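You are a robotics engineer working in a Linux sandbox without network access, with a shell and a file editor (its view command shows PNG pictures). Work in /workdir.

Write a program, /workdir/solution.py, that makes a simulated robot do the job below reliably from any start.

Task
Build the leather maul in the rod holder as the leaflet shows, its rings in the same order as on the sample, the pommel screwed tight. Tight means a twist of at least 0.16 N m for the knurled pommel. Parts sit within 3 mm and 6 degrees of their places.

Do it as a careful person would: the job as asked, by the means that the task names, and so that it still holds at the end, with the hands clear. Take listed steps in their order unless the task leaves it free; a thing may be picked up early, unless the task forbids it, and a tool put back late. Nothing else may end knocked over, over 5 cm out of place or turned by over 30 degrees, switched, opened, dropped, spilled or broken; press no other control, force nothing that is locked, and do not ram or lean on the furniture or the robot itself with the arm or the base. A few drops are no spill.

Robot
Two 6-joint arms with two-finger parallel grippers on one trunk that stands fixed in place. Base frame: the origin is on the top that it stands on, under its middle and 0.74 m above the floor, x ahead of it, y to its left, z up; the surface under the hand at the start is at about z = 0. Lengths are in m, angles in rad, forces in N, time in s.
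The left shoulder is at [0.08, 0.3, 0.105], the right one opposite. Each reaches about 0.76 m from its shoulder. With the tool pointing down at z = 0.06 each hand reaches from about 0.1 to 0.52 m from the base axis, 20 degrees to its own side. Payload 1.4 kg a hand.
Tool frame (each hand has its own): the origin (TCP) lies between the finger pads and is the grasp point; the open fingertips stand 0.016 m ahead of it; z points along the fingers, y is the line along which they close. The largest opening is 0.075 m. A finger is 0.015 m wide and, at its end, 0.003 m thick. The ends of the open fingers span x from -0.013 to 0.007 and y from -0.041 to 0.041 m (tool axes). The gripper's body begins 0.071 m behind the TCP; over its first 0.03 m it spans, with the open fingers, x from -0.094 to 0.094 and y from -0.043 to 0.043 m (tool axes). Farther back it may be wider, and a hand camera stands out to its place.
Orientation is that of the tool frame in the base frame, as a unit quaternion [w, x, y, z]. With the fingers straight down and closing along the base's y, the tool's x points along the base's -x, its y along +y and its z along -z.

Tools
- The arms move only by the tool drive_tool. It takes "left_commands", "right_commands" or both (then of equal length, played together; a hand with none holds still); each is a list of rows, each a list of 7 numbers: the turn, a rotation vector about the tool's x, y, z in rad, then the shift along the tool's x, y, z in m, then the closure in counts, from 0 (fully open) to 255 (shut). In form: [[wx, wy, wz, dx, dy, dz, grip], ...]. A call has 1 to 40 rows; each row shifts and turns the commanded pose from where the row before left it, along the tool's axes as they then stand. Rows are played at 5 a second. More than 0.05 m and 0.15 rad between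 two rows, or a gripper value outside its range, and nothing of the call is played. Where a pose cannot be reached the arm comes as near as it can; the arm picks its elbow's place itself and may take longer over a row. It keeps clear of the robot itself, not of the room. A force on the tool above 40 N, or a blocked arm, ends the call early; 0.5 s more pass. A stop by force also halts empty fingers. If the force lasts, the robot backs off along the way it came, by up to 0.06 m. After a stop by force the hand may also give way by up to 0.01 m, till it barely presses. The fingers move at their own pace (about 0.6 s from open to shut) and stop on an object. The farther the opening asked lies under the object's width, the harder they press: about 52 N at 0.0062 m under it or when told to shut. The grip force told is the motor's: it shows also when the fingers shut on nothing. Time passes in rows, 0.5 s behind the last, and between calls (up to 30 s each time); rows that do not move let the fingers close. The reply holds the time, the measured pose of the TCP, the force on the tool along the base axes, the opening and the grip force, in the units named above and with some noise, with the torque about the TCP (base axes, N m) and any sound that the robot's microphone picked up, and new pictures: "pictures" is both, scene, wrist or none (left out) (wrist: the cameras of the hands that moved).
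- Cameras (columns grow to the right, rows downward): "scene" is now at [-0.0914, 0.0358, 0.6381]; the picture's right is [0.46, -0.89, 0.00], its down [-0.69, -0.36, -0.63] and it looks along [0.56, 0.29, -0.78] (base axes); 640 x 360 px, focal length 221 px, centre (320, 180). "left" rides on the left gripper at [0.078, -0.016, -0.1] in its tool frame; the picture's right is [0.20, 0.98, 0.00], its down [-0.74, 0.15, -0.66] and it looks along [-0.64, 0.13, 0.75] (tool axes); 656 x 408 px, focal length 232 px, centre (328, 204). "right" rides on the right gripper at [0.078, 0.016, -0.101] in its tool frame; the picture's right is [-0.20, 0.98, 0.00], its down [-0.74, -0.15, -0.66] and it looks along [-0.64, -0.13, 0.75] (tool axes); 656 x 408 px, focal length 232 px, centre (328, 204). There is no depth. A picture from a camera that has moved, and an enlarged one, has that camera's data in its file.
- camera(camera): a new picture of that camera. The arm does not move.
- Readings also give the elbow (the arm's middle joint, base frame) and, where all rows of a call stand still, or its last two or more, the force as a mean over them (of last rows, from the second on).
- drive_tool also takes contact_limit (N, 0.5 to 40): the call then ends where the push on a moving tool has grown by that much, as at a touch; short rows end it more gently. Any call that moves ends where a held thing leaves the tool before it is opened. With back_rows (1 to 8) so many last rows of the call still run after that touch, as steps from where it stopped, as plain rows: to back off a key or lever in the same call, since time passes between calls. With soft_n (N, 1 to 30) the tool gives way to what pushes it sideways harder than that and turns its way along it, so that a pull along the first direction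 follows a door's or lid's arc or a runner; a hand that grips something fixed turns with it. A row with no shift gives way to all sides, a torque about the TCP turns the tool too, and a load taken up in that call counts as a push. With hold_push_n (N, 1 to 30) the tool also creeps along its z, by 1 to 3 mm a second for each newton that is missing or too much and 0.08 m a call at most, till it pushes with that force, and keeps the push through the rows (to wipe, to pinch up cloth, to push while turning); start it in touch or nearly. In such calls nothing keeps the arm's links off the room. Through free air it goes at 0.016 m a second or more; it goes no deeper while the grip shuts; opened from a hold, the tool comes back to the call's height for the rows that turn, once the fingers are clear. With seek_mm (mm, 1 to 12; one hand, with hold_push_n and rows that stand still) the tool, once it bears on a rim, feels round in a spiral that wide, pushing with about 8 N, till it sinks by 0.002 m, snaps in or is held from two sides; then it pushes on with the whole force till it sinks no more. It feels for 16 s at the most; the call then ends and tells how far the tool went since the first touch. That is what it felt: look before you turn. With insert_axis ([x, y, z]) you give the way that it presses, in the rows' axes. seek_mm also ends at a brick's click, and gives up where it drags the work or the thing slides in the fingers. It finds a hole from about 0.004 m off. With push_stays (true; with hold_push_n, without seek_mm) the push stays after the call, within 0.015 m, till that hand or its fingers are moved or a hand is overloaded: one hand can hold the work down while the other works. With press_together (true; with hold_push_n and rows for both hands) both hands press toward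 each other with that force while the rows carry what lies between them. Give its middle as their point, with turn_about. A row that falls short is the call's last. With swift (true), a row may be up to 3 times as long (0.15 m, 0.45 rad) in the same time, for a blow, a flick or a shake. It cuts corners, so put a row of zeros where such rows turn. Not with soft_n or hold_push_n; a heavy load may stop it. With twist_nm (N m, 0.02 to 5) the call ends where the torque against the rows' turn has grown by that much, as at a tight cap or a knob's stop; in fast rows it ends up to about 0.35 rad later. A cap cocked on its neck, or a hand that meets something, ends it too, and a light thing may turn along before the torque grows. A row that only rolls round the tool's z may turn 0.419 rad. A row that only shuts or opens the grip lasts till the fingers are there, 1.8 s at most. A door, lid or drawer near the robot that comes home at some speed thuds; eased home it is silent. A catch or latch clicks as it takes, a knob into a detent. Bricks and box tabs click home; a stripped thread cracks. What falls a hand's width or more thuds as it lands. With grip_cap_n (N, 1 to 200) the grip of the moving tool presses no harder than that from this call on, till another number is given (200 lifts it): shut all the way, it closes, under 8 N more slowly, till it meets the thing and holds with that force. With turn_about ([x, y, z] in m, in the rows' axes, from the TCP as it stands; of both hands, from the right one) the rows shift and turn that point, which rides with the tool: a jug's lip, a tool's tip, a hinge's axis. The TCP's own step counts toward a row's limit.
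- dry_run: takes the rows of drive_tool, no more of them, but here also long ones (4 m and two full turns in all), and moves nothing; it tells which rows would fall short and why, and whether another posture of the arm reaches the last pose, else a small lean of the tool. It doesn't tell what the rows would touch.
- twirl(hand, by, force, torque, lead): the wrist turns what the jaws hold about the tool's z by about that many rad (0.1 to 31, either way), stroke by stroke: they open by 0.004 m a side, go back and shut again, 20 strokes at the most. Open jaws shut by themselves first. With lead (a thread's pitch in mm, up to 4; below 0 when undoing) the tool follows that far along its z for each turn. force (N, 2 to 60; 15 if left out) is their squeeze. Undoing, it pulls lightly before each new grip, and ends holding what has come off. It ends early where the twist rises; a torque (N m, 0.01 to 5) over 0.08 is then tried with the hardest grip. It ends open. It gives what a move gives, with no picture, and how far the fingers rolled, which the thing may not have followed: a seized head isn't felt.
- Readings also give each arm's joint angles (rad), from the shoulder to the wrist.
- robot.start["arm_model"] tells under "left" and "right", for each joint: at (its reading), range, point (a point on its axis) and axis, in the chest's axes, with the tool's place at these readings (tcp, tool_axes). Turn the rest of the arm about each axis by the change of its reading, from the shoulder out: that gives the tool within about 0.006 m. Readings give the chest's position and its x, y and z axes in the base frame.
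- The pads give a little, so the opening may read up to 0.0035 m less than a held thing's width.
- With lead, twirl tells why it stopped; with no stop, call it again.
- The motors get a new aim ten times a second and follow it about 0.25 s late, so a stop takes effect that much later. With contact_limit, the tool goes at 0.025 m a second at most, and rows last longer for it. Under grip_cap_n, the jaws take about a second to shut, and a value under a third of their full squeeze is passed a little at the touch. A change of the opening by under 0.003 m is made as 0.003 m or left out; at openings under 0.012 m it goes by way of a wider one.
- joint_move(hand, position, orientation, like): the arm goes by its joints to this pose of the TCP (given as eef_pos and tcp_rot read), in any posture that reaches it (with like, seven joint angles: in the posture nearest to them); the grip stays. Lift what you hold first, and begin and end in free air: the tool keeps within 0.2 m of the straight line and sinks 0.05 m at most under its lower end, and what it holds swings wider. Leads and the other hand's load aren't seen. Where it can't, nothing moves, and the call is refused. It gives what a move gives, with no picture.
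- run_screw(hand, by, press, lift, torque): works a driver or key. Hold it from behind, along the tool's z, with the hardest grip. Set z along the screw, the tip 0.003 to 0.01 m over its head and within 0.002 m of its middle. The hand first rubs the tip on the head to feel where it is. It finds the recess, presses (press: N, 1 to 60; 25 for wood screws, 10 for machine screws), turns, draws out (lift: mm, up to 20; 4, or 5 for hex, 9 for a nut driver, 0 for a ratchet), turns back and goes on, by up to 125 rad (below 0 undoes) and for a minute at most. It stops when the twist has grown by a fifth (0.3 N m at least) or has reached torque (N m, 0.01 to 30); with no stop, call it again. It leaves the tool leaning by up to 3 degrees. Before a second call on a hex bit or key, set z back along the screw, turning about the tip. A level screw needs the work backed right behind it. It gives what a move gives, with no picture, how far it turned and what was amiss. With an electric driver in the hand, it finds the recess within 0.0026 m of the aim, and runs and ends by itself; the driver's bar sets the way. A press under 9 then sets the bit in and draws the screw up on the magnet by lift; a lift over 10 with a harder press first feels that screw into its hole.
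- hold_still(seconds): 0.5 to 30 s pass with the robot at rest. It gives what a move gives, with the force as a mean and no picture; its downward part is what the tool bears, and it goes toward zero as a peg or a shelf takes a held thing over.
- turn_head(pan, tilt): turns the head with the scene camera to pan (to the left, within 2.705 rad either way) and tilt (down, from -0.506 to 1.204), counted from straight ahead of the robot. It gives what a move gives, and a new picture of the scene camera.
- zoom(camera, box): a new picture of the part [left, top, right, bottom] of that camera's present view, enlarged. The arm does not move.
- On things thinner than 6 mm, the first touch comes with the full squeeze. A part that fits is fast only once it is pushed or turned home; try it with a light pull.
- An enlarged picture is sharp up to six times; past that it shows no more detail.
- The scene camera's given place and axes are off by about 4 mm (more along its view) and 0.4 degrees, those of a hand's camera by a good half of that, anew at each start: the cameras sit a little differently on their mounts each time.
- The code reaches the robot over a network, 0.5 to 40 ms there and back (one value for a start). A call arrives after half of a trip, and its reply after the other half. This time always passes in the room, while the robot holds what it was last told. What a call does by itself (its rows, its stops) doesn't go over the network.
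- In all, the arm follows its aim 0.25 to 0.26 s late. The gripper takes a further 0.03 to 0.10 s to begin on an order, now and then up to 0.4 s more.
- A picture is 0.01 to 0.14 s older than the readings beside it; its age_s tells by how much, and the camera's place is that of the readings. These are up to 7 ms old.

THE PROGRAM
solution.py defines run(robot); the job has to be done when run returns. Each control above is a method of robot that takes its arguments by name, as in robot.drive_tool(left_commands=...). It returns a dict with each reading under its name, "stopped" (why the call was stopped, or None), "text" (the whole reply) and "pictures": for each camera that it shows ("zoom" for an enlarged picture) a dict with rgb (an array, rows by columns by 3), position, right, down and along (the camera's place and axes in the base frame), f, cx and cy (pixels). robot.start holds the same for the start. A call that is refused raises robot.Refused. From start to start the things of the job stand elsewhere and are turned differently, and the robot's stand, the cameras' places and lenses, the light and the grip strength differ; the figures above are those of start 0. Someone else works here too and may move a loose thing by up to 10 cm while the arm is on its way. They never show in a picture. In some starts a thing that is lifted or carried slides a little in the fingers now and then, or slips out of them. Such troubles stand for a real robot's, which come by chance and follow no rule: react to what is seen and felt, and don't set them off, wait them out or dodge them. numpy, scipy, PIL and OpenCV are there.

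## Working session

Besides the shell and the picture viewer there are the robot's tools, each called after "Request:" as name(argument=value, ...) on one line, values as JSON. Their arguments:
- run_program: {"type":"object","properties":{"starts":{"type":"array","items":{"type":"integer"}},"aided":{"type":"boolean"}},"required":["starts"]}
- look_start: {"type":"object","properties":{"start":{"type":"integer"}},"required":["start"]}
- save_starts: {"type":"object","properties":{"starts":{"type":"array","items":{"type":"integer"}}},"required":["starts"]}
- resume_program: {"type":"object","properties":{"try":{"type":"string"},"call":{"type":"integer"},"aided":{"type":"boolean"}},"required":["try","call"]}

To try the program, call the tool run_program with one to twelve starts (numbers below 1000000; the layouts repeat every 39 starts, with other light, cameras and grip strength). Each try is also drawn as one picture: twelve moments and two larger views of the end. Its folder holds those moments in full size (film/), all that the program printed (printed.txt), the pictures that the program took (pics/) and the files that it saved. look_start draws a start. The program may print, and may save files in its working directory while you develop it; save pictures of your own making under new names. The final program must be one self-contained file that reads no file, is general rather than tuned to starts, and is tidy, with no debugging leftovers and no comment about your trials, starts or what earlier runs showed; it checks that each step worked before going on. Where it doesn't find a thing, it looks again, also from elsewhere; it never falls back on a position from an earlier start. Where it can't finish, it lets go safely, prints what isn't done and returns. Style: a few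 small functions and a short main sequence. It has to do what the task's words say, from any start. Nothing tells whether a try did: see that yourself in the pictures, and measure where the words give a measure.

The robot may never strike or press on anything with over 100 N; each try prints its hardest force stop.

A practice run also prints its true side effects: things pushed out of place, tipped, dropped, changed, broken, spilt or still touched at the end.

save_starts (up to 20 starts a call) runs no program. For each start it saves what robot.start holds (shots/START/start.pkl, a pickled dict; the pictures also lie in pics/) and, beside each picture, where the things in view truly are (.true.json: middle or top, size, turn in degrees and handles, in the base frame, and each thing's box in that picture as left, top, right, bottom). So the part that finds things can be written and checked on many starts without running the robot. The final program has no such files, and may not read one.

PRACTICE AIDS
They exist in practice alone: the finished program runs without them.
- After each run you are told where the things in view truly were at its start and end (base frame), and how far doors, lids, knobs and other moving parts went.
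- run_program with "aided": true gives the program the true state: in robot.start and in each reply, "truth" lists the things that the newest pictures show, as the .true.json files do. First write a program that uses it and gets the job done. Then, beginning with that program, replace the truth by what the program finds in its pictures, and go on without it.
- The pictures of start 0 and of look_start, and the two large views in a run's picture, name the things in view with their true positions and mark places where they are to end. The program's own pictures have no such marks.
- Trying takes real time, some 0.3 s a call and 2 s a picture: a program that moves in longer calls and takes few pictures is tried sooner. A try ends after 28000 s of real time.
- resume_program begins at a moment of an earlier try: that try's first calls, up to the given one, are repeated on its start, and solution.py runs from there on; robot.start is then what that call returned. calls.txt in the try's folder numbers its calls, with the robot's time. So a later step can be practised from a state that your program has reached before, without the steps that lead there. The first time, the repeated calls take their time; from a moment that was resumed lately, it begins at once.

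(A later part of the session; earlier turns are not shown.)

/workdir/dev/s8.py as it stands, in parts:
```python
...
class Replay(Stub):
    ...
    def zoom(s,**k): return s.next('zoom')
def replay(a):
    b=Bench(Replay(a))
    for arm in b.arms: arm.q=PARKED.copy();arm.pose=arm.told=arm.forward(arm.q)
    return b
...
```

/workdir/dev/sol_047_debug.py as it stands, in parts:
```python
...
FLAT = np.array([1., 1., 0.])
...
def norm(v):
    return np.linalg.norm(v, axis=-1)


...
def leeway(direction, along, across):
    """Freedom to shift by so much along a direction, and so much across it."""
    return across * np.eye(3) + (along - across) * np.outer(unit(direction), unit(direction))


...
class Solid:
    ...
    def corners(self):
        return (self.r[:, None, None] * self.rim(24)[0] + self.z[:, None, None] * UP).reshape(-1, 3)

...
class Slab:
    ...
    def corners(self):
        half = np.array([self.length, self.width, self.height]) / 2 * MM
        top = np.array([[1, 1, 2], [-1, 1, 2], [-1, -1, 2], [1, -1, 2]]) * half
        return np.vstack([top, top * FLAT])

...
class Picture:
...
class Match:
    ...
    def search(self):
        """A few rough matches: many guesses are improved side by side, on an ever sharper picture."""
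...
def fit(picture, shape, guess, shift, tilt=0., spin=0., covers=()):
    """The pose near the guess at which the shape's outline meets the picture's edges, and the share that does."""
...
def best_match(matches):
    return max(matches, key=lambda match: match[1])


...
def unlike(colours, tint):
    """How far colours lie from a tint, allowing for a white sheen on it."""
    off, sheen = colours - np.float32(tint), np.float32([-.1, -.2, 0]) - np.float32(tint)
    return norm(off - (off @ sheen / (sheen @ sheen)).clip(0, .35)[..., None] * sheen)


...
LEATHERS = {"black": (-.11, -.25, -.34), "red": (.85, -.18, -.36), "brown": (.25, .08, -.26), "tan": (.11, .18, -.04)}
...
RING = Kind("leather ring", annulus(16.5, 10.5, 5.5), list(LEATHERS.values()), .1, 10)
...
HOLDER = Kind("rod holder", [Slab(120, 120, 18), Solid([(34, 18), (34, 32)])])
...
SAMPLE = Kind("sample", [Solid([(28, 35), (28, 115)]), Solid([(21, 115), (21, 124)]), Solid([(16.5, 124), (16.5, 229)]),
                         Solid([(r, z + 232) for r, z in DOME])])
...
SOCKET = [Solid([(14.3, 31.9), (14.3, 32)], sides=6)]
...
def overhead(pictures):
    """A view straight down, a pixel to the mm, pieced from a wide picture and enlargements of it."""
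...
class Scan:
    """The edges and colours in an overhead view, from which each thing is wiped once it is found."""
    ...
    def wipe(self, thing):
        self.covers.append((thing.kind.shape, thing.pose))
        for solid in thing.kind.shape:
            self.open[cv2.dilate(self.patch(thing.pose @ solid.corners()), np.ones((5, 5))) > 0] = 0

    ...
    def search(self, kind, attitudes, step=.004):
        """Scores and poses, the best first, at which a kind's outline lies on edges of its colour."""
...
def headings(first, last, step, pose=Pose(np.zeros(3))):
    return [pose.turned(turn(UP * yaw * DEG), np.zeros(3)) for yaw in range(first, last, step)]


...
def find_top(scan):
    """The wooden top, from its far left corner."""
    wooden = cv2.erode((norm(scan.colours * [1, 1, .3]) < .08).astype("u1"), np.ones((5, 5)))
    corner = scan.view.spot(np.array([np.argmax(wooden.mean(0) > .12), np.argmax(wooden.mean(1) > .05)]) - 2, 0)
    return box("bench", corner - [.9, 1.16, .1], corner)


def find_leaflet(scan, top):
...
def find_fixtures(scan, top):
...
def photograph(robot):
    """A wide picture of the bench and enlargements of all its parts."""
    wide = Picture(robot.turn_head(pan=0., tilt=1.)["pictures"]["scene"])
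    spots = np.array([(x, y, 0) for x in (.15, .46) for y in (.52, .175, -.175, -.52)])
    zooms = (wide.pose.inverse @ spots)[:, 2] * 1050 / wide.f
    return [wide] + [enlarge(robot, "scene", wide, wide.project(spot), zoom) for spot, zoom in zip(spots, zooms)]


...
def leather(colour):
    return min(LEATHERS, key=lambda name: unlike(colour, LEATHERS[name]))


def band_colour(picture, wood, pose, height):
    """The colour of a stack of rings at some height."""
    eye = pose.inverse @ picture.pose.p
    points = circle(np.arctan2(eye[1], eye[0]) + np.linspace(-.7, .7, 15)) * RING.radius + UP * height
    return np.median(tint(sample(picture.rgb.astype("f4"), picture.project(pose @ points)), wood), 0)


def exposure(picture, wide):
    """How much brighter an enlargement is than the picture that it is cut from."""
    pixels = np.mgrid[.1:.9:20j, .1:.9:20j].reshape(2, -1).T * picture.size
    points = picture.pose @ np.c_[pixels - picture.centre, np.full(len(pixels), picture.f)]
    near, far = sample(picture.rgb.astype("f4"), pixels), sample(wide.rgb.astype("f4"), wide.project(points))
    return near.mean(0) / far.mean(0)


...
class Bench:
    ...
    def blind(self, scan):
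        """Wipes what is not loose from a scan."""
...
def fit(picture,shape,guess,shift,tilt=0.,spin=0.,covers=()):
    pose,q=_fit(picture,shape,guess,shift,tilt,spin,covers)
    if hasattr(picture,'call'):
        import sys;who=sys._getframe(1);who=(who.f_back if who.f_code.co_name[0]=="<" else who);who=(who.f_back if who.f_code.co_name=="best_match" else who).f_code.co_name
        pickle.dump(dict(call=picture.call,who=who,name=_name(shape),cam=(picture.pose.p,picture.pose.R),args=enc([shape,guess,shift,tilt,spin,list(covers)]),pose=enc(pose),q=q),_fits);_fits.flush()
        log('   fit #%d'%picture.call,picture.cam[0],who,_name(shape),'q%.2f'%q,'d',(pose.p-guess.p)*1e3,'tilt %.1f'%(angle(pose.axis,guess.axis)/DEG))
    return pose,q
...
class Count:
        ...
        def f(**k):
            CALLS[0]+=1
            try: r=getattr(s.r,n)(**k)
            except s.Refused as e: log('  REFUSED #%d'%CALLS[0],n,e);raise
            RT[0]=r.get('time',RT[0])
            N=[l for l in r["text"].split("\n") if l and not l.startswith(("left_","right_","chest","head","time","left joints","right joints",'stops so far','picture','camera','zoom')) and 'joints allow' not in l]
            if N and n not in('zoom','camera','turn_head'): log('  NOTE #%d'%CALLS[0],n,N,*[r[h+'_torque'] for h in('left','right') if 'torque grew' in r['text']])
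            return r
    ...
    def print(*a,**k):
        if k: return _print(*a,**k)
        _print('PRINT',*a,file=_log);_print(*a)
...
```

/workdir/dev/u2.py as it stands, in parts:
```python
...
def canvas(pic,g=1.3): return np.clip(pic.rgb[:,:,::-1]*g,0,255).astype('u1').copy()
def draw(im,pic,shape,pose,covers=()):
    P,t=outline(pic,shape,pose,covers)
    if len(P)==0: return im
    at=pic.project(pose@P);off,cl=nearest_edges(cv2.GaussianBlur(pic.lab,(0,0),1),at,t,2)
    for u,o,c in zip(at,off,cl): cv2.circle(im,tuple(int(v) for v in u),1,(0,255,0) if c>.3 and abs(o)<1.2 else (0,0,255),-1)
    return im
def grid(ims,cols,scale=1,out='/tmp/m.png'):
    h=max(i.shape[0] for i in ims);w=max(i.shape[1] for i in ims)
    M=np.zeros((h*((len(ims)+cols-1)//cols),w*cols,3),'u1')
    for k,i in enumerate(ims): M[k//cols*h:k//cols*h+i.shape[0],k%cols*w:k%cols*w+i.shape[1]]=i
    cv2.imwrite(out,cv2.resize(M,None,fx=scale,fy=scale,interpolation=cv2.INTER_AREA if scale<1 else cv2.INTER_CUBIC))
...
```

Request:
run_program(starts=[1000,1001,1002,1003,1004,1005,1006,1007])

```text
start 1000: the program ran to its end; ended at 1250 s after 933 calls; force stops 0; side effects: none; picture: runs/049_start1000/film.png
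truly, at the start (base frame, m): rod holder middle [0.31, 0.057, 0.016], turned -90.0 degrees; maul rod middle [0.476, 0.354, 0.114], turned 126.0 degrees; rawhide disc middle [0.292, 0.48, 0.008], turned -25.0 degrees; rawhide disc middle [0.449, 0.539, 0.008], turned 25.0 degrees; rawhide disc middle [0.254, 0.202, 0.017], turned -90.0 degrees; rawhide disc middle [0.329, 0.337, 0.017], turned -90.0 degrees; rawhide disc middle [0.329, 0.247, 0.017], turned -90.0 degrees; brass collar middle [0.571, 0.462, 0.005], turned -55.0 degrees; leather ring middle [0.433, 0.012, 0.005], turned 147.0 degrees; leather ring middle [0.243, -0.153, 0.014], turned 21.0 degrees; leather ring middle [0.093, -0.11, 0.005], turned -25.0 degrees; leather ring middle [0.455, -0.25, 0.012], turned -153.0 degrees; leather ring middle [0.251, -0.089, 0.014], turned 175.0 degrees; leather ring middle [0.186, -0.039, 0.005], turned -71.0 degrees; leather ring middle [0.422, -0.143, 0.014], turned -150.0 degrees; leather ring middle [0.413, -0.083, 0.014], turned -122.0 degrees
truly, at the end (base frame, m): rod holder middle [0.31, 0.057, 0.016], turned -90.0 degrees; maul rod middle [0.31, 0.057, 0.135], turned 149.0 degrees; rawhide disc middle [0.311, 0.057, 0.093], turned -117.0 degrees; rawhide disc middle [0.309, 0.057, 0.045], turned -55.0 degrees; rawhide disc middle [0.31, 0.057, 0.109], turned -74.0 degrees; rawhide disc middle [0.31, 0.057, 0.061], turned -150.0 degrees; rawhide disc middle [0.31, 0.057, 0.077], turned -136.0 degrees; brass collar middle [0.31, 0.057, 0.121], turned -64.0 degrees; leather ring middle [0.31, 0.057, 0.152], turned 176.0 degrees; leather ring middle [0.31, 0.058, 0.141], turned 8.0 degrees; leather ring middle [0.31, 0.058, 0.131], turned 33.0 degrees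; leather ring middle [0.31, 0.057, 0.193], turned -119.0 degrees; leather ring middle [0.31, 0.057, 0.172], turned -174.0 degrees; leather ring middle [0.31, 0.057, 0.183], turned -58.0 degrees; leather ring middle [0.31, 0.057, 0.162], turned -131.0 degrees; leather ring middle [0.31, 0.057, 0.204], turned -80.0 degrees
Setback: the leather ring is not in the fingers.
Setback: stopped in row 4 (right hand): the held thing left the tool; the commanded pose is now the measured one.
Setback: the leather ring is out of reach.
The maul is built and its pommel is tight.

start 1001: the program ran to its end; ended at 1334 s after 995 calls; force stops 0; side effects: none; picture: runs/049_start1001/film.png
truly, at the start (base frame, m): rod holder middle [0.31, 0.157, 0.016], turned -90.0 degrees; maul rod middle [0.34, 0.626, 0.016], turned 6.0 degrees; rawhide disc middle [0.147, 0.418, 0.008], turned -80.0 degrees; rawhide disc middle [0.454, 0.426, 0.014], turned -127.0 degrees; rawhide disc middle [0.254, 0.301, 0.017], turned -90.0 degrees; rawhide disc middle [0.272, 0.513, 0.017], turned -166.0 degrees; rawhide disc middle [0.329, 0.346, 0.017], turned -90.0 degrees; brass collar middle [0.503, 0.538, 0.005], turned -25.0 degrees; leather ring middle [0.229, -0.059, 0.014], turned 145.0 degrees; leather ring middle [0.389, -0.177, 0.014], turned -98.0 degrees; leather ring middle [0.297, -0.112, 0.014], turned -170.0 degrees; leather ring middle [0.24, 0.046, 0.014], turned 72.0 degrees; leather ring middle [0.39, -0.096, 0.014], turned 135.0 degrees; leather ring middle [0.388, 0.006, 0.014], turned -136.0 degrees; leather ring middle [0.156, -0.009, 0.005], turned -58.0 degrees; leather ring middle [0.329, 0.003, 0.014], turned 4.0 degrees
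truly, at the end (base frame, m): rod holder middle [0.31, 0.157, 0.016], turned -90.0 degrees; maul rod middle [0.31, 0.157, 0.135], turned 26.0 degrees; rawhide disc middle [0.311, 0.157, 0.109], turned -129.0 degrees; rawhide disc middle [0.311, 0.157, 0.077], turned -149.0 degrees; rawhide disc middle [0.31, 0.157, 0.093], turned 177.0 degrees; rawhide disc middle [0.31, 0.157, 0.045], turned 91.0 degrees; rawhide disc middle [0.311, 0.157, 0.061], turned -123.0 degrees; brass collar middle [0.31, 0.157, 0.121], turned -58.0 degrees; leather ring middle [0.31, 0.157, 0.152], turned 146.0 degrees; leather ring middle [0.31, 0.157, 0.141], turned -69.0 degrees; leather ring middle [0.31, 0.157, 0.131], turned -146.0 degrees; leather ring middle [0.31, 0.157, 0.193], turned 102.0 degrees; leather ring middle [0.31, 0.157, 0.172], turned 145.0 degrees; leather ring middle [0.31, 0.157, 0.183], turned -168.0 degrees; leather ring middle [0.31, 0.157, 0.162], turned -15.0 degrees; leather ring middle [0.31, 0.157, 0.204], turned 15.0 degrees
Setback: stopped in row 5 (left hand): the held thing left the tool; the commanded pose is now the measured one.
The maul is built and its pommel is tight.

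start 1002: the program ran to its end; ended at 1330 s after 951 calls; force stops 0; side effects: none; picture: runs/049_start1002/film.png
truly, at the start (base frame, m): rod holder middle [0.31, 0.157, 0.016], turned -90.0 degrees; maul rod middle [0.431, 0.401, 0.123], turned 5.0 degrees; rawhide disc middle [0.311, 0.527, 0.016], turned -179.0 degrees; rawhide disc middle [0.254, 0.302, 0.017], turned -90.0 degrees; rawhide disc middle [0.329, 0.437, 0.017], turned -90.0 degrees; rawhide disc middle [0.329, 0.347, 0.017], turned -90.0 degrees; brass collar middle [0.431, 0.606, 0.005], turned 46.0 degrees; leather ring middle [0.491, -0.121, 0.005], turned 121.0 degrees; leather ring middle [0.186, 0.068, 0.005], turned 2.0 degrees; leather ring middle [0.419, -0.105, 0.014], turned 87.0 degrees; leather ring middle [0.424, 0.014, 0.014], turned -100.0 degrees; leather ring middle [0.334, -0.002, 0.014], turned -178.0 degrees; leather ring middle [0.314, -0.255, 0.005], turned 133.0 degrees; leather ring middle [0.263, 0.051, 0.014], turned -143.0 degrees; leather ring middle [0.262, -0.067, 0.014], turned -151.0 degrees; leather ring middle [0.409, -0.212, 0.012], turned -74.0 degrees
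truly, at the end (base frame, m): rod holder middle [0.31, 0.157, 0.016], turned -90.0 degrees; maul rod middle [0.31, 0.157, 0.135], turned -94.0 degrees; rawhide disc middle [0.31, 0.157, 0.045], turned 110.0 degrees; rawhide disc middle [0.31, 0.157, 0.109], turned -95.0 degrees; rawhide disc middle [0.31, 0.157, 0.093], turned -113.0 degrees; rawhide disc middle [0.31, 0.157, 0.061], turned -102.0 degrees; rawhide disc middle [0.31, 0.157, 0.077], turned -131.0 degrees; brass collar middle [0.31, 0.157, 0.121], turned -7.0 degrees; leather ring middle [0.31, 0.157, 0.225], turned 128.0 degrees; leather ring middle [0.31, 0.157, 0.141], turned 13.0 degrees; leather ring middle [0.31, 0.158, 0.152], turned 80.0 degrees; leather ring middle [0.31, 0.157, 0.162], turned -134.0 degrees; leather ring middle [0.31, 0.157, 0.183], turned -143.0 degrees; leather ring middle [0.31, 0.157, 0.172], turned 152.0 degrees; leather ring middle [0.31, 0.157, 0.193], turned -116.0 degrees; leather ring middle [0.31, 0.157, 0.131], turned -122.0 degrees
Setback: the rawhide disc lies otherwise than it seemed.
Setback: stopped in row 6 (right hand): the held thing left the tool; the commanded pose is now the measured one.
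The maul is built and its pommel is tight.

start 1003: the program ran to its end; ended at 1274 s after 912 calls; force stops 0; side effects: none; picture: runs/049_start1003/film.png
truly, at the start (base frame, m): rod holder middle [0.31, 0.057, 0.016], turned -90.0 degrees; maul rod middle [0.471, 0.332, 0.114], turned 42.0 degrees; rawhide disc middle [0.314, 0.42, 0.017], turned 127.0 degrees; rawhide disc middle [0.2, 0.297, 0.013], turned 114.0 degrees; rawhide disc middle [0.254, 0.202, 0.017], turned -90.0 degrees; rawhide disc middle [0.477, 0.474, 0.008], turned -36.0 degrees; rawhide disc middle [0.329, 0.247, 0.017], turned -90.0 degrees; leather ring middle [0.143, 0.046, 0.005], turned -147.0 degrees; leather ring middle [0.276, -0.156, 0.014], turned -116.0 degrees; leather ring middle [0.353, -0.061, 0.014], turned -61.0 degrees; leather ring middle [0.411, -0.133, 0.014], turned -34.0 degrees; leather ring middle [0.141, -0.21, 0.005], turned 26.0 degrees; leather ring middle [0.286, -0.275, 0.014], turned 54.0 degrees; leather ring middle [0.152, -0.292, 0.005], turned -123.0 degrees; leather ring middle [0.262, -0.085, 0.014], turned -41.0 degrees; leather ring middle [0.174, -0.135, 0.005], turned 112.0 degrees
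truly, at the end (base frame, m): rod holder middle [0.31, 0.057, 0.016], turned -90.0 degrees; maul rod middle [0.31, 0.057, 0.135], turned 26.0 degrees; rawhide disc middle [0.31, 0.057, 0.061], turned 63.0 degrees; rawhide disc middle [0.31, 0.057, 0.109], turned 58.0 degrees; rawhide disc middle [0.31, 0.058, 0.093], turned -153.0 degrees; rawhide disc middle [0.311, 0.057, 0.045], turned -85.0 degrees; rawhide disc middle [0.31, 0.057, 0.077], turned -139.0 degrees; brass collar middle [0.31, 0.057, 0.121], turned 109.0 degrees; leather ring middle [0.31, 0.058, 0.204], turned -151.0 degrees; leather ring middle [0.31, 0.057, 0.141], turned -118.0 degrees; leather ring middle [0.31, 0.058, 0.152], turned -98.0 degrees; leather ring middle [0.31, 0.058, 0.162], turned -33.0 degrees; leather ring middle [0.31, 0.057, 0.183], turned 107.0 degrees; leather ring middle [0.31, 0.058, 0.172], turned 152.0 degrees; leather ring middle [0.31, 0.057, 0.193], turned 37.0 degrees; leather ring middle [0.31, 0.057, 0.131], turned -26.0 degrees
The maul is built and its pommel is tight.

start 1004: the program ran to its end; ended at 160 s after 254 calls; force stops 0; side effects: none; picture: runs/049_start1004/film.png
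truly, at the start (base frame, m): rod holder middle [0.31, -0.143, 0.016], turned -90.0 degrees; maul rod middle [0.162, 0.094, 0.114], turned 14.0 degrees; rawhide disc middle [0.315, 0.22, 0.017], turned 58.0 degrees; rawhide disc middle [0.069, 0.144, 0.008], turned -119.0 degrees; rawhide disc middle [0.254, 0.002, 0.017], turned -90.0 degrees; rawhide disc middle [0.449, 0.231, 0.014], turned -117.0 degrees; rawhide disc middle [0.329, 0.047, 0.017], turned -90.0 degrees; brass collar middle [0.489, 0.105, 0.005], turned -25.0 degrees; leather ring middle [0.472, -0.547, 0.005], turned 63.0 degrees; leather ring middle [0.456, -0.25, 0.005], turned 152.0 degrees; leather ring middle [0.35, -0.283, 0.014], turned -139.0 degrees; leather ring middle [0.31, -0.56, 0.005], turned -112.0 degrees; leather ring middle [0.261, -0.368, 0.014], turned 49.0 degrees; leather ring middle [0.506, -0.476, 0.005], turned -76.0 degrees; leather ring middle [0.151, -0.489, 0.005], turned -69.0 degrees; leather ring middle [0.438, -0.076, 0.005], turned 67.0 degrees
truly, at the end (base frame, m): rod holder middle [0.31, -0.143, 0.016], turned -90.0 degrees; maul rod middle [0.162, 0.094, 0.114], turned 14.0 degrees; rawhide disc middle [0.315, 0.22, 0.017], turned 58.0 degrees; rawhide disc middle [0.069, 0.144, 0.008], turned -119.0 degrees; rawhide disc middle [0.254, 0.002, 0.017], turned -90.0 degrees; rawhide disc middle [0.449, 0.231, 0.014], turned -117.0 degrees; rawhide disc middle [0.329, 0.047, 0.017], turned -90.0 degrees; brass collar middle [0.489, 0.105, 0.005], turned -25.0 degrees; leather ring middle [0.472, -0.547, 0.005], turned 63.0 degrees; leather ring middle [0.456, -0.25, 0.005], turned 152.0 degrees; leather ring middle [0.35, -0.283, 0.014], turned -139.0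 degrees; leather ring middle [0.31, -0.56, 0.005], turned -112.0 degrees; leather ring middle [0.261, -0.368, 0.014], turned 49.0 degrees; leather ring middle [0.506, -0.476, 0.005], turned -76.0 degrees; leather ring middle [0.151, -0.489, 0.005], turned -69.0 degrees; leather ring middle [0.438, -0.076, 0.005], turned 67.0 degrees
Setback: the sample cannot be made out.
Setback: the sample cannot be made out.
Setback: the sample cannot be made out.
Setback: the sample cannot be made out.
Setback: the sample cannot be made out.
Setback: the sample cannot be made out.
Setback: the sample cannot be made out.
Setback: the sample cannot be made out.
Setback: the sample cannot be made out.
Setback: the sample cannot be made out.
Setback: the sample cannot be made out.
Setback: the sample cannot be made out.
Setback: the sample cannot be made out.
Setback: the sample cannot be made out.
Setback: the sample cannot be made out.
Setback: the sample cannot be made out.
Setback: the sample cannot be made out.
Setback: the sample cannot be made out.
Setback: the sample cannot be made out.
Setback: the sample cannot be made out.
Setback: the sample cannot be made out.
Setback: the sample cannot be made out.
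Setback: the sample cannot be made out.
Setback: the sample cannot be made out.
Setback: the sample cannot be made out.
Not done: 0 of 19 parts are in place, and the pommel is not tight.

start 1005: the program ran to its end; ended at 1405 s after 1137 calls; force stops 0; side effects: none; picture: runs/049_start1005/film.png
truly, at the start (base frame, m): rod holder middle [0.31, -0.143, 0.016], turned -90.0 degrees; maul rod middle [0.37, 0.278, 0.114], turned -41.0 degrees; rawhide disc middle [0.092, 0.07, 0.008], turned -55.0 degrees; rawhide disc middle [0.238, 0.174, 0.017], turned -92.0 degrees; rawhide disc middle [0.254, 0.002, 0.017], turned -90.0 degrees; rawhide disc middle [0.309, 0.185, 0.017], turned -92.0 degrees; rawhide disc middle [0.329, 0.047, 0.017], turned -90.0 degrees; brass collar middle [0.458, 0.087, 0.009], turned -101.0 degrees; leather ring middle [0.411, -0.361, 0.014], turned -53.0 degrees; leather ring middle [0.229, -0.238, 0.011], turned -105.0 degrees; leather ring middle [0.452, -0.204, 0.005], turned -79.0 degrees; leather ring middle [0.297, -0.29, 0.014], turned 85.0 degrees; leather ring middle [0.456, -0.563, 0.005], turned -151.0 degrees; leather ring middle [0.492, -0.451, 0.005], turned 146.0 degrees; leather ring middle [0.119, -0.172, 0.005], turned 173.0 degrees; leather ring middle [0.41, -0.422, 0.014], turned 30.0 degrees
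truly, at the end (base frame, m): rod holder middle [0.31, -0.143, 0.016], turned -90.0 degrees; maul rod middle [0.31, -0.143, 0.135], turned -151.0 degrees; rawhide disc middle [0.31, -0.143, 0.109], turned -138.0 degrees; rawhide disc middle [0.311, -0.143, 0.093], turned -137.0 degrees; rawhide disc middle [0.311, -0.143, 0.061], turned -126.0 degrees; rawhide disc middle [0.31, -0.143, 0.077], turned -87.0 degrees; rawhide disc middle [0.31, -0.143, 0.045], turned -100.0 degrees; brass collar middle [0.31, -0.143, 0.121], turned -130.0 degrees; leather ring middle [0.311, -0.143, 0.152], turned -25.0 degrees; leather ring middle [0.311, -0.143, 0.214], turned -129.0 degrees; leather ring middle [0.311, -0.143, 0.204], turned -81.0 degrees; leather ring middle [0.311, -0.143, 0.162], turned 88.0 degrees; leather ring middle [0.311, -0.143, 0.172], turned -121.0 degrees; leather ring middle [0.311, -0.143, 0.183], turned -139.0 degrees; leather ring middle [0.311, -0.143, 0.193], turned -164.0 degrees; leather ring middle [0.311, -0.143, 0.225], turned 92.0 degrees
Setback: the rod does not go in.
The maul is built and its pommel is tight.

start 1006: the program ran to its end; ended at 1312 s after 971 calls; force stops 0; side effects: none; picture: runs/049_start1006/film.png
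truly, at the start (base frame, m): rod holder middle [0.31, 0.207, 0.016], turned -90.0 degrees; maul rod middle [0.573, 0.555, 0.035], turned -79.0 degrees; rawhide disc middle [0.232, 0.512, 0.017], turned -99.0 degrees; rawhide disc middle [0.454, 0.684, 0.008], turned 41.0 degrees; rawhide disc middle [0.254, 0.352, 0.017], turned -90.0 degrees; rawhide disc middle [0.254, 0.432, 0.017], turned -78.0 degrees; rawhide disc middle [0.329, 0.397, 0.017], turned -90.0 degrees; leather ring middle [0.16, -0.006, 0.005], turned -131.0 degrees; leather ring middle [0.164, 0.148, 0.005], turned 4.0 degrees; leather ring middle [0.126, -0.085, 0.005], turned -164.0 degrees; leather ring middle [0.444, 0.085, 0.013], turned -72.0 degrees; leather ring middle [0.334, -0.211, 0.005], turned 107.0 degrees; leather ring middle [0.499, -0.084, 0.005], turned -169.0 degrees; leather ring middle [0.443, -0.033, 0.013], turned -91.0 degrees; leather ring middle [0.165, 0.07, 0.005], turned 78.0 degrees; leather ring middle [0.272, -0.098, 0.014], turned 109.0 degrees
truly, at the end (base frame, m): rod holder middle [0.31, 0.207, 0.016], turned -90.0 degrees; rawhide disc middle [0.31, 0.208, 0.093], turned -171.0 degrees; rawhide disc middle [0.31, 0.207, 0.045], turned -9.0 degrees; rawhide disc middle [0.31, 0.207, 0.109], turned -151.0 degrees; rawhide disc middle [0.31, 0.207, 0.077], turned -164.0 degrees; rawhide disc middle [0.309, 0.207, 0.061], turned -112.0 degrees; brass collar middle [0.31, 0.207, 0.121], turned -57.0 degrees; leather ring middle [0.309, 0.207, 0.214], turned 3.0 degrees; leather ring middle [0.309, 0.207, 0.162], turned -56.0 degrees; leather ring middle [0.309, 0.207, 0.172], turned 136.0 degrees; leather ring middle [0.309, 0.207, 0.183], turned -143.0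 degrees; leather ring middle [0.309, 0.207, 0.193], turned -71.0 degrees; leather ring middle [0.31, 0.207, 0.204], turned 103.0 degrees; leather ring middle [0.309, 0.207, 0.141], turned 150.0 degrees; leather ring middle [0.309, 0.207, 0.225], turned -59.0 degrees; steel washer middle [0.309, 0.207, 0.231], turned -133.0 degrees
Setback: the rod is out of reach.
The maul is built and its pommel is tight.

start 1007: the program ran to its end; ended at 1268 s after 1055 calls; force stops 0; side effects: none; picture: runs/049_start1007/film.png
truly, at the start (base frame, m): rod holder middle [0.31, 0.207, 0.016], turned -90.0 degrees; maul rod middle [0.45, 0.586, 0.114], turned 145.0 degrees; rawhide disc middle [0.271, 0.539, 0.017], turned 33.0 degrees; rawhide disc middle [0.254, 0.352, 0.017], turned -90.0 degrees; rawhide disc middle [0.1, 0.46, 0.008], turned -8.0 degrees; rawhide disc middle [0.329, 0.397, 0.017], turned -90.0 degrees; brass collar middle [0.413, 0.435, 0.014], turned 5.0 degrees; leather ring middle [0.395, 0.019, 0.014], turned -126.0 degrees; leather ring middle [0.261, 0.095, 0.014], turned 133.0 degrees; leather ring middle [0.275, 0.037, 0.014], turned 26.0 degrees; leather ring middle [0.463, 0.013, 0.005], turned 96.0 degrees; leather ring middle [0.324, -0.194, 0.005], turned -43.0 degrees; leather ring middle [0.218, -0.204, 0.005], turned -159.0 degrees; leather ring middle [0.18, -0.111, 0.005], turned 167.0 degrees; leather ring middle [0.432, -0.135, 0.014], turned -145.0 degrees; leather ring middle [0.161, -0.016, 0.005], turned 2.0 degrees
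truly, at the end (base frame, m): rod holder middle [0.31, 0.207, 0.016], turned -90.0 degrees; maul rod middle [0.31, 0.207, 0.135], turned 89.0 degrees; rawhide disc middle [0.31, 0.207, 0.045], turned -14.0 degrees; rawhide disc middle [0.31, 0.207, 0.077], turned -146.0 degrees; rawhide disc middle [0.311, 0.207, 0.093], turned -151.0 degrees; rawhide disc middle [0.311, 0.206, 0.109], turned -48.0 degrees; rawhide disc middle [0.311, 0.207, 0.061], turned -127.0 degrees; brass collar middle [0.311, 0.207, 0.121], turned -56.0 degrees; leather ring middle [0.31, 0.207, 0.204], turned -119.0 degrees; leather ring middle [0.31, 0.207, 0.214], turned 179.0 degrees; leather ring middle [0.31, 0.207, 0.152], turned 69.0 degrees; leather ring middle [0.31, 0.207, 0.162], turned 81.0 degrees; leather ring middle [0.31, 0.207, 0.183], turned 1.0 degrees; leather ring middle [0.31, 0.207, 0.172], turned -115.0 degrees; leather ring middle [0.31, 0.207, 0.193], turned -155.0 degrees; leather ring middle [0.31, 0.206, 0.131], turned -119.0 degrees
Setback: the leather ring is not where it was.
The maul is built and its pommel is tight.
```

```bash
cd /workdir; ls runs/049_start1004/pics | head -30; head -16 runs/049_start1004/calls.txt; cat dev/s8.py; sed -n 20,80p dev/u2.py | cut -c1-220
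```

```text
000_left.json
000_left.png
000_right.json
000_right.png
000_scene.json
000_scene.png
007_scene.json
007_scene.png
008_zoom.json
008_zoom.png
009_zoom.json
009_zoom.png
010_zoom.json
010_zoom.png
011_zoom.json
011_zoom.png
012_zoom.json
012_zoom.png
013_zoom.json
013_zoom.png
014_zoom.json
014_zoom.png
015_zoom.json
015_zoom.png
016_zoom.json
016_zoom.png
018_scene.json
018_scene.png
019_zoom.json
019_zoom.png
1 2.0 s drive_tool
2 5.9 s drive_tool
3 8.4 s drive_tool
4 12.5 s drive_tool
5 13.7 s turn_head
6 13.7 s zoom
7 13.7 s zoom
8 13.7 s zoom
9 13.8 s zoom
10 13.8 s zoom
11 13.8 s zoom
12 13.8 s zoom
13 13.8 s zoom
14 19.1 s zoom
15 20.3 s turn_head
16 20.3 s zoom
# real survey on the pictures of a run: python s8.py 39_159
from rp import *
import resource,time,u2
def rss(t): print(t,resource.getrusage(0).ru_maxrss//1024,'MB','%.1fs'%time.process_time(),end=' | ')
class Replay(Stub):
    def __init__(s,a,first=0):
        Stub.__init__(s,int(a.split('_')[1])%39);s.files=[f for f in sorted(glob.glob(rdir(a)+'/pics/*.png')) if not os.path.basename(f).startswith('000')][first:]
    def next(s,name):
        f=s.files.pop(0);p=json.load(open(f[:-4]+'.json'));p['rgb']=cv2.imread(f)[:,:,::-1].copy();return {'pictures':{name:p}}
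    def turn_head(s,**k): return s.next('scene')
    def zoom(s,**k): return s.next('zoom')
def replay(a):
    b=Bench(Replay(a))
    for arm in b.arms: arm.q=PARKED.copy();arm.pose=arm.told=arm.forward(arm.q)
    return b
if __name__=='__main__':
    rss('start');b=replay(sys.argv[1]);rss('bench')
    for n in('photograph','overhead','find_top','find_fixtures','ring_order','find_rod','find_round'):
        def w(*a,f=getattr(u2,n),n=n): r=f(*a);rss(n);return r
        setattr(u2,n,w)
    b.survey();print()
    print([(t.kind.name[-4:],(t.pose.p*1e3).round(),round(t.quality,2)) for t in b.loose if t.kind is ROD],len(b.loose))
    cv2.imwrite(out,cv2.resize(M,None,fx=scale,fy=scale,interpolation=cv2.INTER_AREA if scale<1 else cv2.INTER_CUBIC))
class Stub:
    def dry_run(s,**k): return {'text':''}
    def __init__(s,n):
        s.start=pickle.load(open(f'/workdir/shots/{n}/start.pkl','rb'))
def arms_of(n):
    r=Stub(n);return [Arm(r,h) for h in('left','right')]
def survey_dir(n): return (glob.glob(f'/workdir/runs/029_start{156+n}')+glob.glob(f'/workdir/runs/0[12][0129]_start{117+n}')+glob.glob(f'/workdir/runs/018_start{n}'))[0]
def tiles_of(n): return [loadpic(f) for f in sorted(glob.glob(survey_dir(n)+'/pics/*zoom.png'))]
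def truth_of(n):
    T=pickle.load(open(survey_dir(n)+'/truth.pkl','rb'))[0];o=[]
    for f in glob.glob(f'/workdir/shots/{n}/pics/*.true.json'):
        j=json.load(open(f));T=T+(j if isinstance(j,list) else j.get('things',[]))
    for t in T:
        if 'centre' in t and not any(u['name']==t['name'] and norm(np.subtract(u['centre'],t['centre']))<.012 for u in o): o.append(t)
    return o
def wide_of(n): return loadpic(sorted(glob.glob(survey_dir(n)+'/pics/*scene.png'))[-1])
def view_of(n,_c={}):
    if not _c: _c.update(pickle.load(open('/tmp/views.pkl','rb')))
    return Picture(_c[n])
def crop(im,u,r=70,s=1.5,text=''):
    u=np.array(u).astype(int)+r;c=cv2.resize(cv2.copyMakeBorder(im,r,r,r,r,0)[max(u[1]-r,0):u[1]+r,max(u[0]-r,0):u[0]+r],None,fx=s,fy=s)
    cv2.putText(c,text,(2,14),0,.45,(255,255,0),1);return c
def scan_of(n):
    v=view_of(n);return Scan(v,np.median(v.rgb[550:700,700:1000],(0,1)).astype('f4'))
def parked_arms(n):
    A=arms_of(n)
    for a,q in zip(A,pickle.load(open(survey_dir(n)+'/truth.pkl','rb'))[1]): a.q=q;a.pose=a.told=a.forward(q)
    return A
KINDS={k.name:k for k in(ROD,DISC,COLLAR,RING,WASHER,POMMEL,STAND,HOLDER,MAT,LEAFLET,SAMPLE,PEDESTAL)}
def saved(n):
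    T,far=pickle.load(open(f'/tmp/fix{n}.pkl','rb'));return [Thing(KINDS[k],Pose(p,R),c,q) for k,p,R,q,c in T],far
def bench_of(n,rod=True):
    b=Bench(Stub(n));T,far=saved(n)
    for a in b.arms: a.q=PARKED.copy();a.pose=a.told=a.forward(a.q)
    b.top=box('bench',far-[.9,1.16,.1],far);b.holder,b.sample,b.pedestal=T[:3];fx=[t for t in T if t.colour is None]
    b.fixed=[b.top,*fx,*find_room(b.top,b.holder),*MOUNTS]
    for t in T:
        if t.colour is not None and b.missing(t.kind): b.loose.append(t)
    if rod and n!=31: b.loose.append(Thing(ROD,Pose(*pickle.load(open(f'/tmp/rod{n}.pkl','rb')))))
    return b
```

View /workdir/runs/049_start1004/film/11_160s.png

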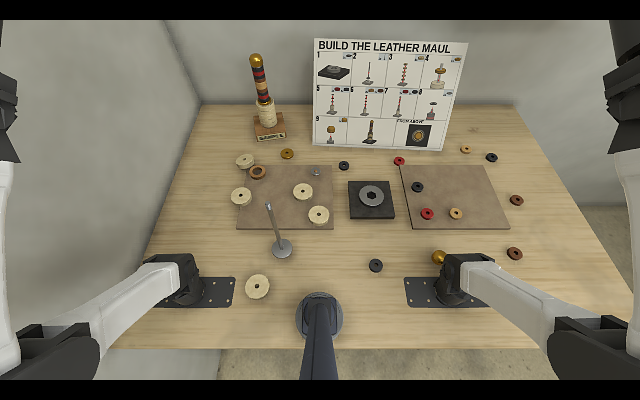

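```bash
cd /workdir/dev; cat > s9.py <<'E'
from s8 import *
a=sys.argv[1];b=replay(a);P=photograph(b.robot);wide=P[0];view=overhead(P);wood=np.median(view.rgb[550:700,700:1000],(0,1));scan=Scan(view,wood)
b.top=find_top(scan);b.blind(scan);print('top',b.top.corners.max(0))
lf=find_leaflet(scan,b.top);scan.wipe(lf)
for sc,pose in scan.search(SAMPLE,headings(0,1,1)):
    p,q=fit(view,SAMPLE.shape,pose,.012*FLAT,0,0);print('cand %.2f'%sc,pose.p*1e3,'->',p.p*1e3,'%.2f'%q)
F=find_fixtures(scan,b.top);print([(t.kind.name,(t.pose.p*1e3).round(),round(t.quality,2)) for t in F])
pic=Picture(b.robot.zoom()['pictures']['zoom']);pose=F[1].pose
shift=leeway((pose.p-wide.pose.p)*FLAT,.012,.003)*FLAT;p,q=fit(pic,SAMPLE.shape,pose,shift);print(p.p*1e3,q,wide.f,wide.pose.p)
im=draw(canvas(pic,1),pic,SAMPLE.shape,p);v=canvas(view,1).astype('u1');draw(v,view,SAMPLE.shape,F[1].pose)
grid([cv2.resize(v,None,fx=.75,fy=.75),im],1,1)
E
python s9.py 49_1004
```

```text
top [0.74 0.45 0.  ]
cand 0.72 [606. 172.   0.] -> [605.17 172.53   0.  ] 0.48
cand 0.48 [734. 172.   0.] -> [716.06 195.13   0.  ] 0.58
cand 0.48 [718. 176.   0.] -> [716.16 195.16   0.  ] 0.58
cand 0.47 [562. 160.   0.] -> [605.14 172.53   0.  ] 0.48
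cand 0.47 [454. 132.   0.] -> [452.43 129.28   0.  ] 0.24Traceback (most recent call last):
  File "/workdir/dev/s9.py", line 7, in <module>
    F=find_fixtures(scan,b.top);print([(t.kind.name,(t.pose.p*1e3).round(),round(t.quality,2)) for t in F])
  File "/workdir/src/40_survey.py", line 137, in find_fixtures
    leaflet = find_leaflet(scan, top)
  File "/workdir/src/40_survey.py", line 122, in find_leaflet
    raise Trouble("the leaflet is not in sight")
u2.Trouble: the leaflet is not in sight
```

View /tmp/m.png

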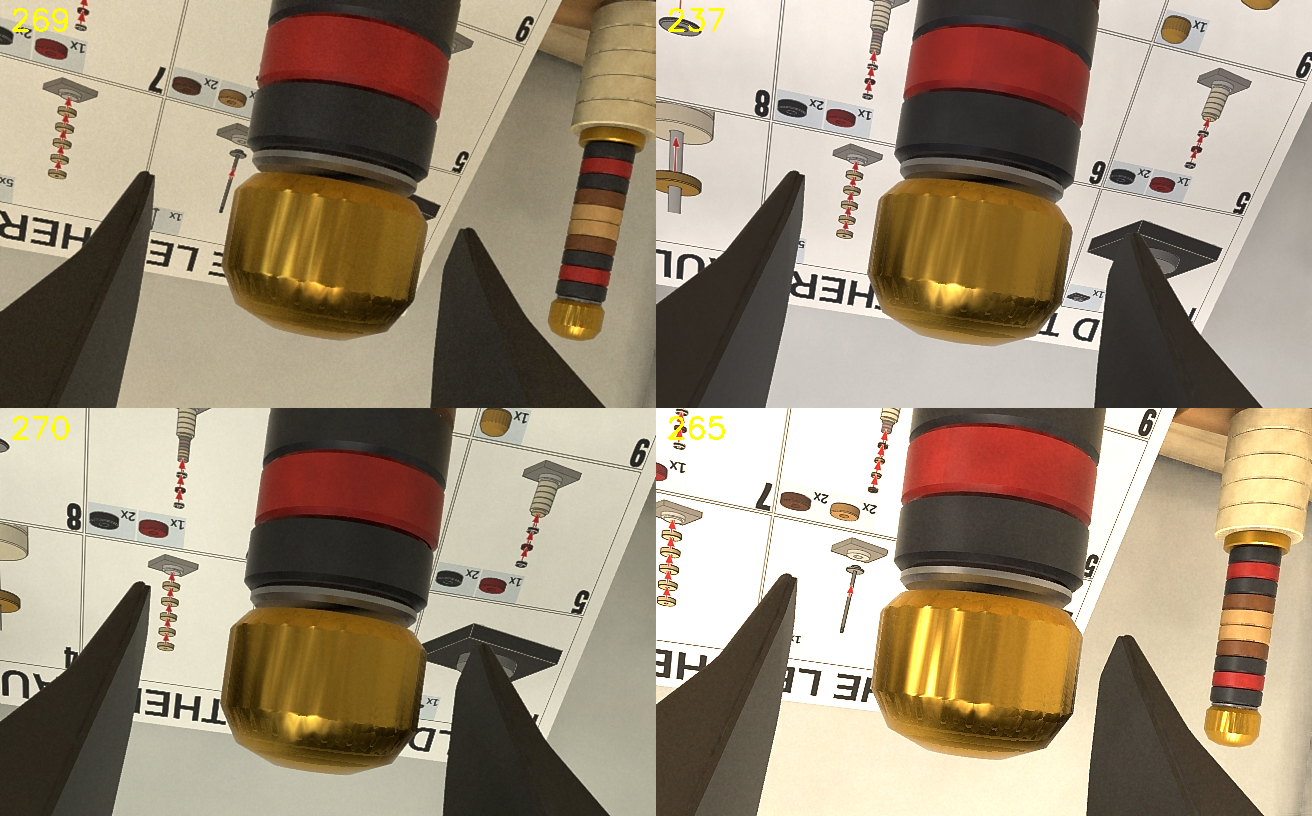

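```bash
cd /workdir/dev; cat > s10.py <<'E'
# margins of the fixture search and of the colours: python s10.py 49_1000 ...
from s8 import *
def distinct(fs):
    o=[]
    for p,q in sorted(fs,key=lambda f:-f[1]):
        if all(norm(p.p-r.p)>.012 for r,_ in o): o.append((p,q))
    return ' '.join('%.2f'%q for _,q in o[:2])
def margin(c): d=sorted(float(unlike(c,t)) for t in LEATHERS.values());return d[1]-d[0]
for a in sys.argv[1:]:
    b=replay(a);P=photograph(b.robot);wide=P[0];view=overhead(P);wood=np.median(view.rgb[550:700,700:1000],(0,1));scan=Scan(view,wood)
    b.top=find_top(scan);b.blind(scan);lf=find_leaflet(scan,b.top);scan.wipe(lf)
    H=scan.search(HOLDER,headings(-45,45,15));hf=[fit(view,HOLDER.shape,p,.004*FLAT,0,.06) for _,p in H];h=best_match(hf)[0]
    so=[fit(view,SOCKET,h@p,.001*FLAT,0,.02)[1] for p in headings(0,60,30)]
    S=scan.search(SAMPLE,headings(0,1,1));sf=[fit(view,SAMPLE.shape,p,.012*FLAT,0,0) for _,p in S]
    pic=Picture(b.robot.zoom()['pictures']['zoom']);pose=best_match(sf)[0]
    p,q=fit(pic,SAMPLE.shape,pose,leeway((pose.p-wide.pose.p)*FLAT,.012,.003)*FLAT)
    C=[band_colour(pic,wood*exposure(pic,wide),p,z) for z in SAMPLE.shape[2].z[0]+(np.arange(10)+.5)*RING.height]
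    print(a,'top',((b.top.corners.max(0)-h.p)[:2]*1e3).round().astype(int),'hold %.2f %.2f|'%(H[0][0],H[1][0]),distinct(hf),'sock %.2f %.2f'%tuple(so),'samp %.2f %.2f|'%(S[0][0],S[1][0]),distinct(sf),'zoom %.2f d%.0f'%(q,norm(p.p-pose.p)*1e3),''.join(leather(c)[-1] for c in C),'m%.2f'%min(map(margin,C)),flush=True)
E
L=$(ls -d ../runs/04[5679]_* | sed 's/.*runs\/0//; s/_start/_/'); export OMP_NUM_THREADS=1; echo $L | xargs -n 8 -P 2 python s10.py 2>&1 | sort; nproc; free -g | head -2
```

```text
45_214 top [432 587] hold 0.84 0.46| 0.79 0.31 sock 0.98 0.69 samp 0.78 0.47| 0.74 0.26 zoom 0.73 d0 kdknnnnkdk m0.19
45_215 top [431 583] hold 0.81 0.49| 0.67 0.30 sock 0.98 0.68 samp 0.77 0.46| 0.69 0.39 zoom 0.66 d0 kdknnnnkdk m0.16
45_216 top [430 576] hold 0.83 0.45| 0.67 0.34 sock 0.97 0.68 samp 0.72 0.43| 0.57 0.26 zoom 0.52 d0 kdknnnnkdk m0.14
45_218 top [430 586] hold 0.81 0.45| 0.67 0.34 sock 0.97 0.69 samp 0.60 0.48| 0.47 0.19 zoom 0.69 d0 kdknnnnkdk m0.15
45_219 top [443 598] hold 0.84 0.51| 0.56 0.36 sock 0.98 0.65 samp 0.68 0.54| 0.50 0.33 zoom 0.65 d3 kdknnnnkdk m0.18
45_220 top [443 596] hold 0.85 0.51| 0.75 0.36 sock 0.98 0.68 samp 0.66 0.44| 0.47 0.39 zoom 0.69 d1 kdknnnnkdk m0.17
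45_222 top [435 585] hold 0.82 0.42| 0.76 0.34 sock 0.98 0.67 samp 0.77 0.49| 0.68 0.26 zoom 0.62 d0 kdknnnnkdk m0.14
45_223 top [437 591] hold 0.86 0.46| 0.82 0.35 sock 0.97 0.67 samp 0.67 0.47| 0.48 0.25 zoom 0.68 d1 kdknnnnkdk m0.15
46_195 top [438 593] hold 0.82 0.51| 0.69 0.32 sock 0.98 0.64 samp 0.61 0.48| 0.69 0.27 zoom 0.67 d0 kdknnnnkdk m0.11
46_200 top [441 593] hold 0.81 0.48| 0.65 0.31 sock 0.98 0.64 samp 0.76 0.47| 0.68 0.27 zoom 0.64 d1 kdknnnnkdk m0.15
46_224 top [436 588] hold 0.82 0.46| 0.75 0.32 sock 0.97 0.69 samp 0.65 0.49| 0.53 0.35 zoom 0.73 d1 kdknnnnkdk m0.17
46_227 top [438 593] hold 0.82 0.49| 0.64 0.32 sock 0.98 0.65 samp 0.77 0.49| 0.64 0.26 zoom 0.68 d0 kdknnnnkdk m0.16
46_228 top [435 592] hold 0.81 0.48| 0.70 0.32 sock 0.97 0.67 samp 0.57 0.42| 0.43 0.18 zoom 0.70 d1 kdknnnnkdk m0.12
46_229 top [422 578] hold 0.79 0.49| 0.53 0.31 sock 0.94 0.64 samp 0.59 0.44| 0.64 0.28 zoom 0.46 d0 kdknnnnkdk m0.18
46_232 top [436 582] hold 0.83 0.44| 0.74 0.27 sock 0.97 0.68 samp 0.77 0.44| 0.68 0.23 zoom 0.63 d0 kdknnnnkdk m0.19
46_233 top [436 586] hold 0.85 0.47| 0.83 0.25 sock 0.98 0.69 samp 0.72 0.48| 0.58 0.24 zoom 0.70 d0 kdknnnnkdk m0.13
47_237 top [433 591] hold 0.84 0.48| 0.80 0.33 sock 0.98 0.68 samp 0.68 0.49| 0.53 0.27 zoom 0.70 d0 kdknnnnkdk m0.14
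47_241 top [426 577] hold 0.85 0.54| 0.67 0.36 sock 0.94 0.66 samp 0.68 0.43| 0.53 0.24 zoom 0.50 d1 kdknnnnkdk m0.17
47_244 top [433 584] hold 0.83 0.47| 0.71 0.30 sock 0.97 0.68 samp 0.73 0.41| 0.63 0.23 zoom 0.67 d0 kdknnnnkdk m0.13
47_250 top [436 589] hold 0.84 0.47| 0.71 0.35 sock 0.97 0.67 samp 0.63 0.44| 0.68 0.23 zoom 0.65 d0 kdknnnnkdk m0.13
47_256 top [434 585] hold 0.85 0.49| 0.81 0.30 sock 0.97 0.68 samp 0.66 0.44| 0.51 0.25 zoom 0.66 d0 kdknnnnkdk m0.18
47_265 top [431 583] hold 0.84 0.47| 0.67 0.29 sock 0.96 0.67 samp 0.71 0.44| 0.63 0.24 zoom 0.62 d0 kdknnnnkdk m0.18
47_269 top [428 576] hold 0.81 0.45| 0.62 0.30 sock 0.95 0.65 samp 0.71 0.44| 0.62 0.26 zoom 0.56 d0 kdknnnnkdk m0.18
47_270 top [438 580] hold 0.81 0.44| 0.69 0.32 sock 0.97 0.69 samp 0.52 0.48| 0.71 0.33 zoom 0.60 d0 kdknnnnkdk m0.15
49_1000 top [436 585] hold 0.85 0.52| 0.81 0.38 sock 0.98 0.66 samp 0.76 0.47| 0.60 0.51 zoom 0.71 d0 kdknnnnkdk m0.18
49_1001 top [440 596] hold 0.83 0.41| 0.56 0.28 sock 0.97 0.68 samp 0.63 0.42| 0.40 0.26 zoom 0.65 d1 kdknnnnkdk m0.12
49_1002 top [433 589] hold 0.84 0.47| 0.71 0.30 sock 0.98 0.67 samp 0.79 0.52| 0.73 0.27 zoom 0.71 d0 kdknnnnkdk m0.16
49_1003 top [426 586] hold 0.85 0.49| 0.81 0.35 sock 0.98 0.68 samp 0.74 0.48| 0.67 0.28 zoom 0.65 d0 kdknnnnkdk m0.17
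49_1004 top [434 590] hold 0.86 0.48| 0.80 0.31 sock 0.98 0.68 samp 0.72 0.48| 0.58 0.48 zoom 0.15 d10 nkdkknnnnk m0.02
49_1005 top [435 586] hold 0.84 0.51| 0.82 0.32 sock 0.98 0.67 samp 0.77 0.48| 0.69 0.23 zoom 0.70 d0 kdknnnnkdk m0.15
49_1006 top [440 595] hold 0.82 0.51| 0.66 0.34 sock 0.98 0.68 samp 0.68 0.45| 0.51 0.25 zoom 0.68 d1 kdknnnnkdk m0.14
49_1007 top [429 584] hold 0.81 0.45| 0.68 0.29 sock 0.97 0.67 samp 0.74 0.45| 0.65 0.28 zoom 0.64 d0 kdknnnnkdk m0.16
1
               total        used        free      shared  buff/cache   available
Mem:               3           0           3           0           0           3
```

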